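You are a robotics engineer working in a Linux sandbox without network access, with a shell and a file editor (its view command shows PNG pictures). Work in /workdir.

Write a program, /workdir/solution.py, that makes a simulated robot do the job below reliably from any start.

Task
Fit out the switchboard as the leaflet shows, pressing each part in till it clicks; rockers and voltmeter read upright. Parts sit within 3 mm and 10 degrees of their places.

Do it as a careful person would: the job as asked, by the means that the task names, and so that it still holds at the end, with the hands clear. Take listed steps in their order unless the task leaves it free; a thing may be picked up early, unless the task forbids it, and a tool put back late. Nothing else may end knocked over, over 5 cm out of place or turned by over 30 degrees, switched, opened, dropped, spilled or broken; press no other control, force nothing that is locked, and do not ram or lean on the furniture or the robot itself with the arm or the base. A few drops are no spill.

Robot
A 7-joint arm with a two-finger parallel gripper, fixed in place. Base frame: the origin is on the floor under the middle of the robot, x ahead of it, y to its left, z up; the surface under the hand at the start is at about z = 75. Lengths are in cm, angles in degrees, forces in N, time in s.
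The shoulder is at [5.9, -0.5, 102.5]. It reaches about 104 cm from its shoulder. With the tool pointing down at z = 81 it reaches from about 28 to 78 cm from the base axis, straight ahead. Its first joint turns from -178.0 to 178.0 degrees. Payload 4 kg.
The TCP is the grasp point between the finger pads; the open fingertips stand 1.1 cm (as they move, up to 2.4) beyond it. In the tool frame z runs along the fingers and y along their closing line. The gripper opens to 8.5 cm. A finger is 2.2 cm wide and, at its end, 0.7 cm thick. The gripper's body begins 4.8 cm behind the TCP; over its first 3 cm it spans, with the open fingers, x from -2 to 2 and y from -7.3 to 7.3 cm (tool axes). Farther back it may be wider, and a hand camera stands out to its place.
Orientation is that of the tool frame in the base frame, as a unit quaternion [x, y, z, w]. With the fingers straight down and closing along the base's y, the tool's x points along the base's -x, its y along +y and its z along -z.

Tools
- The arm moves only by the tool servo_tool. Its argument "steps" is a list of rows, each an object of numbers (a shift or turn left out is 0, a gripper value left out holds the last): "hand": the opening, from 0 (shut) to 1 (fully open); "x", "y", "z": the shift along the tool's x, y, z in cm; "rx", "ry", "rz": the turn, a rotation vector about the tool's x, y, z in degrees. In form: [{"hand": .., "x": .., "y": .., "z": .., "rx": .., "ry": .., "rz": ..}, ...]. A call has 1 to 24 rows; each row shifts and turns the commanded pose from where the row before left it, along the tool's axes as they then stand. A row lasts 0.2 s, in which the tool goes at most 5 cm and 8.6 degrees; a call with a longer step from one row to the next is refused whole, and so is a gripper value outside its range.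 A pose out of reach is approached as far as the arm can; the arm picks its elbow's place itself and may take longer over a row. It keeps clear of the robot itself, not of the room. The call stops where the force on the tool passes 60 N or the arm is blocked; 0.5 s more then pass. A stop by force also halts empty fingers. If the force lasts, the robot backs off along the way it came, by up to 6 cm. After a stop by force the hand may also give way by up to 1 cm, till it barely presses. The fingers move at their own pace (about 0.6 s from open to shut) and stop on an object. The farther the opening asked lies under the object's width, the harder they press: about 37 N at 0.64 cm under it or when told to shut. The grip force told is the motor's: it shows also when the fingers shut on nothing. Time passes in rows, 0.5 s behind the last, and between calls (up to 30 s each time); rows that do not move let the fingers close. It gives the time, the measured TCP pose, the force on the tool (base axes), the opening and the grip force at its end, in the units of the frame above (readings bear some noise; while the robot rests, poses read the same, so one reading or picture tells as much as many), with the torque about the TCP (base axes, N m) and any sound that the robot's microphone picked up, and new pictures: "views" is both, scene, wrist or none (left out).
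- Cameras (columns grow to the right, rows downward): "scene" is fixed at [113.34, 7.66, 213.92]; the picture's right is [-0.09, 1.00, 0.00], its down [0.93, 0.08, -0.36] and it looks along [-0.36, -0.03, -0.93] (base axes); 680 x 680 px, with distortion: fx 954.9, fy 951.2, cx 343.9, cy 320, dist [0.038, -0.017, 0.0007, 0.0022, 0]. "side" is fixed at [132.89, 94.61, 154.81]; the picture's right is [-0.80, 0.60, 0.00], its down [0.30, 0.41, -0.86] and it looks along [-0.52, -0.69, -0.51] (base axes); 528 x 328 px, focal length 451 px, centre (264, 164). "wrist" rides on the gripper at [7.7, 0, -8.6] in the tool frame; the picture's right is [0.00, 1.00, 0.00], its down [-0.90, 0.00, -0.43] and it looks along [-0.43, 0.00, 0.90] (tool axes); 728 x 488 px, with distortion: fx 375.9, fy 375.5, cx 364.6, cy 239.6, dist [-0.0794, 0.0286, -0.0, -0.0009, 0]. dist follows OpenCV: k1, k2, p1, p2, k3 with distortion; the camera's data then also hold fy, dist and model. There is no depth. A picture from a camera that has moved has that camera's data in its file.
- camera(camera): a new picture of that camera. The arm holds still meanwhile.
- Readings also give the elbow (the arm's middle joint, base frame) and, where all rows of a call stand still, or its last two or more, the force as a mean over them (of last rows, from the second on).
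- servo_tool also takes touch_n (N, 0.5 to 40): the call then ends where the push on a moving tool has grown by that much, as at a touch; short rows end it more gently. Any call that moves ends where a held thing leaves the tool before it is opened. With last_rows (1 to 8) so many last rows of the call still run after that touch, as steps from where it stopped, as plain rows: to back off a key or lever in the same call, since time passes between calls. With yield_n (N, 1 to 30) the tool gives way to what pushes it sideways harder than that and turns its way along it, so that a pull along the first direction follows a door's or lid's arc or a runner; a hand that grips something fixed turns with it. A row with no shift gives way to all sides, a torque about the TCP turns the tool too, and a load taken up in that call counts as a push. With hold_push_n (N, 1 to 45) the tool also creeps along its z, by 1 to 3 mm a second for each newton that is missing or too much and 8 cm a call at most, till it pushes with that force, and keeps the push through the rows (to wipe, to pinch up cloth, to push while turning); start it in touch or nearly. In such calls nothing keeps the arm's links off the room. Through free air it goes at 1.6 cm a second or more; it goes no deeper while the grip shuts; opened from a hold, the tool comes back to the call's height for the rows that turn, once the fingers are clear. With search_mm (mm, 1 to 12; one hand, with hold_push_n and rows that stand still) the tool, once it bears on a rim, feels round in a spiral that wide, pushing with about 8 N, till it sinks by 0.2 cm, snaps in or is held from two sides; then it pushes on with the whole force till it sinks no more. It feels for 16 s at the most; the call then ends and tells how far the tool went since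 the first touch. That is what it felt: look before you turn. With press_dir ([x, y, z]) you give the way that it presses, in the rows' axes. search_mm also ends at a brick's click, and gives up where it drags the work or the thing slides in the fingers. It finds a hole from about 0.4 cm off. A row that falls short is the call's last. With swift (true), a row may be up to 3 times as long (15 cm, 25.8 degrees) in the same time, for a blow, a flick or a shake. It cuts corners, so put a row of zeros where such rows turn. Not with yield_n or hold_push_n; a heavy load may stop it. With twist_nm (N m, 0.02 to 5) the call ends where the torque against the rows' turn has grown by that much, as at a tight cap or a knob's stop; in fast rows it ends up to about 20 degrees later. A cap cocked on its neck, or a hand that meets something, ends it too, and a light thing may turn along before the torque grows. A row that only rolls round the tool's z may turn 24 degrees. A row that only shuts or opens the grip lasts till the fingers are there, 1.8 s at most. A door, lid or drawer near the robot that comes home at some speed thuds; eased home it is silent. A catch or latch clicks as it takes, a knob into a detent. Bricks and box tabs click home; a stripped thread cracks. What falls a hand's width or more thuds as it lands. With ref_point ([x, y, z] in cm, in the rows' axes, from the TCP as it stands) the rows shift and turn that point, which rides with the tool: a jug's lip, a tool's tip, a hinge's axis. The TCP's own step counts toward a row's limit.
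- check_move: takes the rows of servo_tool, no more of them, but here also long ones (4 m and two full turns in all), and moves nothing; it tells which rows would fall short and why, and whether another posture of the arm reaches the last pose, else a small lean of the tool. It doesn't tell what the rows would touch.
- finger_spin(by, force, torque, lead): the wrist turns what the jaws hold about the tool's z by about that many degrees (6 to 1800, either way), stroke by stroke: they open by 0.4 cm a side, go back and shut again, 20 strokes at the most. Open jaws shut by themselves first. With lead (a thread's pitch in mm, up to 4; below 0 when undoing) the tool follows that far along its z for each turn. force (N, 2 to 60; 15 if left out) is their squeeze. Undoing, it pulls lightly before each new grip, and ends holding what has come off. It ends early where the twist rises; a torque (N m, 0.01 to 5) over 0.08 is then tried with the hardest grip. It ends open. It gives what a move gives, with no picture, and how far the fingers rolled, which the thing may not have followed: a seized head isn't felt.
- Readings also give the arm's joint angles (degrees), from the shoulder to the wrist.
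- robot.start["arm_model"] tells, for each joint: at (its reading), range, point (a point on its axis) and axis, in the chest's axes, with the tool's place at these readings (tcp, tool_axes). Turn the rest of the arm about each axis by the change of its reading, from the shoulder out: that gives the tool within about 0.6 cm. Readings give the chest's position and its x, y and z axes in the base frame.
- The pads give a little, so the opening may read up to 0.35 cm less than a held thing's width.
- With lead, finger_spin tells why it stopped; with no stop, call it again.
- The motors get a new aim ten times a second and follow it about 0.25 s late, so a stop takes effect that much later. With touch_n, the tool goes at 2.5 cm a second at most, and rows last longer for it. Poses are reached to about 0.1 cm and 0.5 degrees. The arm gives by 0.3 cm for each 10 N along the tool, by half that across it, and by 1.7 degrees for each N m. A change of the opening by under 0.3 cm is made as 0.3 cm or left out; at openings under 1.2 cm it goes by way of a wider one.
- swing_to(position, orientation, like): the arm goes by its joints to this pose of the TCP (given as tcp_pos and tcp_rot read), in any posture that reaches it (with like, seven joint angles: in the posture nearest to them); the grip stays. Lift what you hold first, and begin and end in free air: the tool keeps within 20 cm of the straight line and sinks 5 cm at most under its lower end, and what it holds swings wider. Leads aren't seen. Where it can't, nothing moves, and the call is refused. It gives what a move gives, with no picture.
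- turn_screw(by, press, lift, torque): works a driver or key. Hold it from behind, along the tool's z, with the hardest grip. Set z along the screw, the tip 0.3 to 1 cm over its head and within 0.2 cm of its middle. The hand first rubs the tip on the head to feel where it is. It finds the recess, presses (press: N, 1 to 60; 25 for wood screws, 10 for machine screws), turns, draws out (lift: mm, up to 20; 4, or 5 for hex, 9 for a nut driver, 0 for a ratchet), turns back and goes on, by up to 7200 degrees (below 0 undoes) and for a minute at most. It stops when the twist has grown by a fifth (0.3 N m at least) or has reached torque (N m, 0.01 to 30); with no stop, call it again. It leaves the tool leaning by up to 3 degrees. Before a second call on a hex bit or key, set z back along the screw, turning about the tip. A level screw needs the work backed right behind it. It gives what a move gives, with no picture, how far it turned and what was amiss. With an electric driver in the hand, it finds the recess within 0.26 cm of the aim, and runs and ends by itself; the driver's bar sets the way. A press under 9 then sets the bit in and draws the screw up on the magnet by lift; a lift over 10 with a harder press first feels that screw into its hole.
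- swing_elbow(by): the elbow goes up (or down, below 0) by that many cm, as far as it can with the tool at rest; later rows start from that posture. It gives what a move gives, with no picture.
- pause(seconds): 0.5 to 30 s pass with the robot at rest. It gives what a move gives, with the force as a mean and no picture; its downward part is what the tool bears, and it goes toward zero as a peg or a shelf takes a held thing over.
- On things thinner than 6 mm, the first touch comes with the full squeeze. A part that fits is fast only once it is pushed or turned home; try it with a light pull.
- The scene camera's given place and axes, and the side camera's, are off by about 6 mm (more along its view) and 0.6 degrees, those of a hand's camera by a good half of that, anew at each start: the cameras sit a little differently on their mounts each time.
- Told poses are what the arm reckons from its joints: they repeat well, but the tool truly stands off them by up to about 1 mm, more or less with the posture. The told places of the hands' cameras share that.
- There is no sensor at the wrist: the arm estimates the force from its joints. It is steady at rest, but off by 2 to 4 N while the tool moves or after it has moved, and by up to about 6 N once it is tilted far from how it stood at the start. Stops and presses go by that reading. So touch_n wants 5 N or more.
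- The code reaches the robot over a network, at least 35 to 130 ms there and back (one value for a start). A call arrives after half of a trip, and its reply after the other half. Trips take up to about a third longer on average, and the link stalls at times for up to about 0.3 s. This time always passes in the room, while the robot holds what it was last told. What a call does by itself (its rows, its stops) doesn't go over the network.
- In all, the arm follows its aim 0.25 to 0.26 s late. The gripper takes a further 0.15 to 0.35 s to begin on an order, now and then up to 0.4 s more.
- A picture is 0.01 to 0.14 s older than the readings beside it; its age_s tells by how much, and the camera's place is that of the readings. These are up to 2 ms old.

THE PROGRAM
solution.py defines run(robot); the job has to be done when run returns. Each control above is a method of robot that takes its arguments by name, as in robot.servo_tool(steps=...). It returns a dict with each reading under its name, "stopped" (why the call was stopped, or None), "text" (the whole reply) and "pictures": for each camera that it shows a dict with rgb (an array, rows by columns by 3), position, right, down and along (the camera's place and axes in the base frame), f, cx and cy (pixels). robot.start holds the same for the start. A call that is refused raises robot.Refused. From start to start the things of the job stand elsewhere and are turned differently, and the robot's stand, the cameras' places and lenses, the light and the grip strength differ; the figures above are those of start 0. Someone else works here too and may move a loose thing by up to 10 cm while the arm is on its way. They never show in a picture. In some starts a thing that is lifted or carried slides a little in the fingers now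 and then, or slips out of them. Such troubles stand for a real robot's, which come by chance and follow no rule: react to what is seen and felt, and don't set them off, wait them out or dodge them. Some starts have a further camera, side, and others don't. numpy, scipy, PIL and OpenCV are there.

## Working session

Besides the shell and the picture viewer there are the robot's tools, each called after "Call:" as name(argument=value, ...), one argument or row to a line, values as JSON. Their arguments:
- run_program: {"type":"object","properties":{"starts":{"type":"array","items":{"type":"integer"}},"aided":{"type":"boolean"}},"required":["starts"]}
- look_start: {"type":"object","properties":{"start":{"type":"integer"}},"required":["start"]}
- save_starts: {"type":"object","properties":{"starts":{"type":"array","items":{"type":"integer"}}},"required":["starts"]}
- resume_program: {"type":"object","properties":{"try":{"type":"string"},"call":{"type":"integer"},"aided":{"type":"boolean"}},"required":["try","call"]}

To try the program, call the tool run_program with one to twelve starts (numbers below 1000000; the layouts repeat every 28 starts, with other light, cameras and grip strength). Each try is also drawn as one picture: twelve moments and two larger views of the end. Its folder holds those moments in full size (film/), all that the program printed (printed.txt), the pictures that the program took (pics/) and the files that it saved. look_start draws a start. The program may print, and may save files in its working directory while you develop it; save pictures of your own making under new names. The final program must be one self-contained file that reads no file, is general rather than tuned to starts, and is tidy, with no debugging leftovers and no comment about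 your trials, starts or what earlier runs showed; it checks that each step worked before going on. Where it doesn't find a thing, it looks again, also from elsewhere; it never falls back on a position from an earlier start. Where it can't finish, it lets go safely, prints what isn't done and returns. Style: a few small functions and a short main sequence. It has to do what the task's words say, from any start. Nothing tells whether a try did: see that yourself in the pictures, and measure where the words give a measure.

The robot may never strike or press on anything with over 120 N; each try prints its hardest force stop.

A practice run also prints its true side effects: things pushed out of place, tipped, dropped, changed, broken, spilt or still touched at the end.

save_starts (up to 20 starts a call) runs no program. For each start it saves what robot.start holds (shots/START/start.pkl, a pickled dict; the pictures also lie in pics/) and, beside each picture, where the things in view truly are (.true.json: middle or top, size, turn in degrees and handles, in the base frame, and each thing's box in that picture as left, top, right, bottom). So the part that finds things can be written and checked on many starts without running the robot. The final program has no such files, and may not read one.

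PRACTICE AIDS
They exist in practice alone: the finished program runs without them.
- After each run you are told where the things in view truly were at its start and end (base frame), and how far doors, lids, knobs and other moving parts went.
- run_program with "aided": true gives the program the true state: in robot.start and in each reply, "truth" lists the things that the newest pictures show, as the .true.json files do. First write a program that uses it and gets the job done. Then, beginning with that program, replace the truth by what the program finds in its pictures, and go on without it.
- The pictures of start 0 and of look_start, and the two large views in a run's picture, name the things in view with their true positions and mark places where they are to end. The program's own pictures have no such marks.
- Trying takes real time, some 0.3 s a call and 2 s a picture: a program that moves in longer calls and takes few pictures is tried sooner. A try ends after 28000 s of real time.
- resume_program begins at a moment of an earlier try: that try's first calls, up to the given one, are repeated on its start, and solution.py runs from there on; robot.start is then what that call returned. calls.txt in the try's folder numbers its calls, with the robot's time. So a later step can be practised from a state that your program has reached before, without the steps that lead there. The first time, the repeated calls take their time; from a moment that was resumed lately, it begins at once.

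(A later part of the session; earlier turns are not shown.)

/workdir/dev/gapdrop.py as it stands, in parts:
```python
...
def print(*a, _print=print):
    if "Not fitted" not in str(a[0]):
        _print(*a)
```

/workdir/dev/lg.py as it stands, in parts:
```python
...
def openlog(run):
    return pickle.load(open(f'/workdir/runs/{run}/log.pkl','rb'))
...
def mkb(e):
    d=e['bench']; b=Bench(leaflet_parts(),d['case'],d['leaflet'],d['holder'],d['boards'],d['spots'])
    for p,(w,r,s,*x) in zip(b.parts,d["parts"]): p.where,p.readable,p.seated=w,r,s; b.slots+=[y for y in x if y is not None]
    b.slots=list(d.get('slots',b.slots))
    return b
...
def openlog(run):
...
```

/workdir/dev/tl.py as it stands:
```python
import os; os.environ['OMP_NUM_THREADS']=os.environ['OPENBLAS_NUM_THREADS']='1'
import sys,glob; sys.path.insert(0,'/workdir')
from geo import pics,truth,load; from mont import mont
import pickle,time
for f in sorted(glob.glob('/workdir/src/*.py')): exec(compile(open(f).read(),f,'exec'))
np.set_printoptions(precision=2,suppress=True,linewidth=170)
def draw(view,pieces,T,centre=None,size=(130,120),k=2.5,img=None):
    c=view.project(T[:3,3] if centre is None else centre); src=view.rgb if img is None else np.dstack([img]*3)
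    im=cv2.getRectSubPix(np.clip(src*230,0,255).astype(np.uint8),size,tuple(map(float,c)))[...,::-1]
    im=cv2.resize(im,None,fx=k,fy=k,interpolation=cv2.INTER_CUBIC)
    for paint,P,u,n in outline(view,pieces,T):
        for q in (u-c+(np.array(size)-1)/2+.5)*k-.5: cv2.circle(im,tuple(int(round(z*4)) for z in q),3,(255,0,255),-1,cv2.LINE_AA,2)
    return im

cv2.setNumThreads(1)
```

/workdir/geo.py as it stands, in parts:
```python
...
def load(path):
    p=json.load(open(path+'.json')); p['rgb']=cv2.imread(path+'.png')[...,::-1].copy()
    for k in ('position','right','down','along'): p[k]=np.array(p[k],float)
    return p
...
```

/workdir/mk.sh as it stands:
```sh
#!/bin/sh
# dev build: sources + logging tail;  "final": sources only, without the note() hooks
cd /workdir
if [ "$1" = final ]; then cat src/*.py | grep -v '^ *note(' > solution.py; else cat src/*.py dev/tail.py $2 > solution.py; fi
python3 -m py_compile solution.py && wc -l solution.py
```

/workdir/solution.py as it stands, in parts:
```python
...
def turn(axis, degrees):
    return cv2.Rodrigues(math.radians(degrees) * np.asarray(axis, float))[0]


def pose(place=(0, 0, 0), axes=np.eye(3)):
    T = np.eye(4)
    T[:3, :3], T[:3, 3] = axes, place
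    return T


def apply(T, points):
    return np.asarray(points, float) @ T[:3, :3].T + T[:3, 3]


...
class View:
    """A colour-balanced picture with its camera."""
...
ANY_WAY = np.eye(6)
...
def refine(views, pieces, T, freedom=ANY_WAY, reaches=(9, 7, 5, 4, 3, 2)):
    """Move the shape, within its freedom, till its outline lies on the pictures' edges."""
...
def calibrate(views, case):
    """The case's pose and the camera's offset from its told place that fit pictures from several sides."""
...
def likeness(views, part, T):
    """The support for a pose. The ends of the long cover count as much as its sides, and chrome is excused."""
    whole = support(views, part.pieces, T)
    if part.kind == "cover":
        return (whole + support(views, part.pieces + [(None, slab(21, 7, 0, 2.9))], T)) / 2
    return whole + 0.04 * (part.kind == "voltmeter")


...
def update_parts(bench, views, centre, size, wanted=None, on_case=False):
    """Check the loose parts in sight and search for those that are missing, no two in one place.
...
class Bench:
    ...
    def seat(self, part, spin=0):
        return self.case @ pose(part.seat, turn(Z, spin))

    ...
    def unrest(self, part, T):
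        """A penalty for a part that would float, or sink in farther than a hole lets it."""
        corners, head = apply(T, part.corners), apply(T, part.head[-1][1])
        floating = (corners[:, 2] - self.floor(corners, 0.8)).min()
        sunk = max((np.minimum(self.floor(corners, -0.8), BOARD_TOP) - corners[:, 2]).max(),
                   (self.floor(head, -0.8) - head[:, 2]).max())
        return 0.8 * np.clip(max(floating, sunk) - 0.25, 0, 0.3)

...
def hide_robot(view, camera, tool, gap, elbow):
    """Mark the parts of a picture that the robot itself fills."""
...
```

```bash
cd /workdir && cat > /tmp/t.py <<'EOF'
exec(open('/workdir/dev/lg.py').read())
import glob,json
from PIL import Image
run='041_start179'; L,P=openlog('023_start95')
b=mkb([e for e in L if e['tag']=='plan'][0]); part=b.parts[-1]
def pic(p):
    j=json.load(open(p+'.json')); j['rgb']=np.array(Image.open(p+'.png').convert('RGB')); return j
cam=pose([7.7,0,-8.6],np.column_stack([[0,1,0],[-0.9026,0,-0.4305],[-0.4305,0,0.9026]]))
fs=sorted(glob.glob(f'/workdir/runs/{run}/pics/*_wrist.png'))
vs=[View(pic(f[:-4])) for f in fs[1:5]+fs[-4:]]
for v in vs: hide_robot(v,'wrist',v.told@inv(cam),8.5,None)
case,mount=calibrate(vs[:4],b.case)
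for v in vs: v.camera=v.told@mount
b.case=case
for p in b.parts[:-1]: p.where,p.seated=b.seat(p),True
part.where=None; part.setbacks=1
print([p.name for p in update_parts(b,vs[4:],np.array([63,8,76]),22,part)])
print(part.where[2,:3], part.centre, apply(inv(b.case),part.centre), likeness(vs[4:],part,part.where))
for roll in range(-90,91,15):
    T=pose([63.2,7.8,77.6],turn(Z,179)@turn(X,roll))@pose(-part.middle); T=refine(vs[4:],part.pieces,T,ANY_WAY,(6,4,3,2))
    print(roll,T[2,:3],apply(T,part.middle),'%.2f'%likeness(vs[4:],part,T),'%.2f'%b.unrest(part,T))
pickle.dump((dict(case=b.case,leaflet=b.leaflet,holder=b.holder,boards=b.boards,spots=b.spots,slots=[],parts=[(p.where,p.readable,p.seated) for p in b.parts],mounts={'wrist':mount})),open('/tmp/b179.pkl','wb'))
im=np.array(Image.open(fs[-2]).convert('RGB'))[...,::-1]; im2=np.array(Image.open(fs[-3]).convert('RGB'))[...,::-1]
cv2.imwrite('/tmp/m.png',np.hstack([cv2.resize(im[40:220,430:610],None,fx=3,fy=3,interpolation=cv2.INTER_CUBIC),cv2.resize(im2[0:180,240:420],None,fx=3,fy=3,interpolation=cv2.INTER_CUBIC)]))
EOF
./mk.sh >/dev/null; python /tmp/t.py; cp /tmp/sol_040.py solution.py
```

```text
['cover']
[-0.    0.63  0.77] [63.29  8.18 78.84] [14.87 -0.66 -0.16] 0.4789384569600267
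-90 [ 0.03 -1.    0.02] [63.22  7.46 77.56] 0.54 0.00
-75 [-0.01 -0.89  0.45] [63.35  7.94 79.93] 0.46 0.00
-60 [-0.03 -0.88  0.47] [63.29  7.97 79.54] 0.39 0.00
-45 [ 0.01 -0.87  0.49] [63.32  8.02 79.03] 0.35 0.00
-30 [ 0.01 -0.62  0.78] [63.3   8.2  78.54] 0.43 0.00
-15 [-0.   -0.26  0.97] [63.27  8.03 78.05] 0.53 0.00
0 [-0.   -0.26  0.97] [63.27  8.03 78.04] 0.53 0.00
15 [0.03 0.64 0.77] [63.26  7.16 77.63] 0.27 0.00
30 [0.01 0.42 0.91] [63.31  7.74 77.66] 0.18 0.00
45 [0.03 0.82 0.57] [63.24  7.29 77.95] 0.22 0.00
60 [-0.    0.89  0.46] [63.22  7.41 77.14] 0.38 0.00
75 [0.01 0.96 0.26] [63.34  7.69 77.4 ] 0.59 0.00
90 [0.03 1.   0.09] [63.2   7.96 77.68] 0.32 0.00
```

```bash
cd /workdir && cmp solution.py /tmp/sol_040.py && echo same && wc -l solution.py && python -m py_compile solution.py && grep -n -i -E "open\(|pickle|truth|imwrite|start [0-9]|trial|earlier run|debug" solution.py | head; grep -n "print(" solution.py; sed -n 1,40p solution.py
```

```text
same
1672 solution.py
1425:            print(setback)
1653:            print(f"{part.name}: {setback}")
1670:        print(setback)
1672:    print("Not fitted: " + ", ".join(left) if left else "All parts are fitted.")
"""Fit out the pontoon switchboard as its leaflet shows.

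Each part is found by fitting its shape to hand-camera pictures, stood up on a
free spot of the mat if it lies, set over its place and pressed in till it clicks.
Lengths are in cm and angles in degrees; a pose is a 4 x 4 matrix in the base frame.
"""
import itertools
import math
import re
from collections import namedtuple
from contextlib import suppress
from dataclasses import dataclass, field
from functools import lru_cache

import cv2
import numpy as np
from numpy.linalg import inv, norm
from scipy.spatial.transform import Rotation

# ---------------------------------------------------------------- geometry

X, Y, Z = np.eye(3)


def unit(v):
    return np.asarray(v, float) / norm(v)


def turn(axis, degrees):
    return cv2.Rodrigues(math.radians(degrees) * np.asarray(axis, float))[0]


def pose(place=(0, 0, 0), axes=np.eye(3)):
    T = np.eye(4)
    T[:3, :3], T[:3, 3] = axes, place
    return T


def apply(T, points):
    return np.asarray(points, float) @ T[:3, :3].T + T[:3, 3]
```

```bash
cd /workdir && ls -d */ | head -30; ls -d */04[01]_* 2>/dev/null | head -30; tail -60 solution.py
```

```text
__pycache__/
dev/
pics/
runs/
shots/
src/
start0/
v/
runs/040_start156
runs/040_start157
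runs/040_start158
runs/040_start159
runs/040_start160
runs/040_start161
runs/040_start162
runs/040_start163
runs/040_start164
runs/040_start165
runs/040_start166
runs/040_start167
runs/041_start168
runs/041_start169
runs/041_start170
runs/041_start171
runs/041_start172
runs/041_start173
runs/041_start174
runs/041_start175
runs/041_start176
runs/041_start177
runs/041_start178
runs/041_start179
            let_go(arm, part, move.width + 0.8, bench.seat(part, heading(seat[:3, 0])))
            return part.seated or push_on_top(arm, bench, part)
        arm.grip(0)
        check_grip(arm, bench, part, move)
        arm.follow([shifted(arm.tool, (home[2, 3] + HOVER - arm.tool[2, 3]) * Z)], step=0.5, rest=2)
    raise Setback("it did not click")


def recover(arm, bench, part, move):
    """After a setback, end with empty fingers in free air; what is held is put down safely, at worst where it was."""
    if arm.load:
        arm.follow([lifted(arm.tool, PANEL + 7)], step=1.5)
        ups = sorted([Z] + part.lying, key=lambda up: up @ arm.hold[:3, 2])[:2]
        places = (goal for up in ups * 2 for _, goal in itertools.islice(
            resting_places(bench, bench.room(part), part, arm.tool, arm.hold, move.width, up), 1))
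        for goal in itertools.chain([part.where] if part.kind == "breaker" else [], places, [part.where]):
            with suppress(Setback):
                return set_down(arm, bench, part, move, goal)
            if not arm.load:
                break
    arm.grip(max(arm.gap + 1, move.opening if move else 0))
    arm.load = []
    arm.follow([lifted(arm.tool, PANEL + 7)], step=1.5)


def install(arm, bench, part):
    """Find the part, take it and move it on, as often as it takes to get it seated."""
    for _ in range(12):
        move = None
        try:
            views = locate(arm, bench, part)
            move = plan(bench, part)
            if not move:
                raise Setback("there is no way to take it")
            pick(arm, bench, part, move, views)
            if move.final:
                press_in(arm, bench, part, move)
            else:
                set_down(arm, bench, part, move, move.goal)
        except (Setback, arm.robot.Refused) as setback:
            print(f"{part.name}: {setback}")
            part.setbacks += 1
            recover(arm, bench, part, move)
        if part.seated or part.setbacks > 6:
            break
    return part.seated


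def run(robot):
    arm, bench = Arm(robot), Bench(leaflet_parts())
    try:
        if survey(arm, bench):
            for part in bench.parts:
                if not install(arm, bench, part):
                    break
        arm.follow([lifted(arm.tool, PANEL + 16)])
    except (Setback, robot.Refused) as setback:
        print(setback)
    left = [part.name for part in bench.parts if not part.seated]
    print("Not fitted: " + ", ".join(left) if left else "All parts are fitted.")
```

```bash
cd /workdir/runs && for d in 040_* 041_*; do echo "== $d: $(cat $d/printed.txt | tr '\n' '|' | cut -c1-400)"; done; ls 041_start179
```

```text
== 040_start156: white rocker: it slipped out|All parts are fitted.|
== 040_start157: voltmeter: it slipped out|All parts are fitted.|
== 040_start158: blue rocker: it has moved|All parts are fitted.|
== 040_start159: All parts are fitted.|
== 040_start160: All parts are fitted.|
== 040_start161: All parts are fitted.|
== 040_start162: voltmeter: it has moved|red breaker: it did not click|All parts are fitted.|
== 040_start163: All parts are fitted.|
== 040_start164: All parts are fitted.|
== 040_start165: All parts are fitted.|
== 040_start166: orange breaker: it slipped out|All parts are fitted.|
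== 040_start167: All parts are fitted.|
== 041_start168: All parts are fitted.|
== 041_start169: All parts are fitted.|
== 041_start170: All parts are fitted.|
== 041_start171: cap: it slipped out|All parts are fitted.|
== 041_start172: All parts are fitted.|
== 041_start173: yellow rocker: it did not click|blue breaker: it did not click|All parts are fitted.|
== 041_start174: All parts are fitted.|
== 041_start175: blue breaker: it slipped out|blue breaker: it did not click|blue breaker: it has moved|All parts are fitted.|
== 041_start176: All parts are fitted.|
== 041_start177: All parts are fitted.|
== 041_start178: red rocker: it could not be set down there|All parts are fitted.|
== 041_start179: white rocker: it has moved|cover: it slipped out|cover: there is no way to take it|cover: there is no way to take it|cover: there is no way to take it|cover: there is no way to take it|cover: there is no way to take it|cover: there is no way to take it|Not fitted: cover|
calls.txt
film
film.png
pics
printed.txt
solution.py
```

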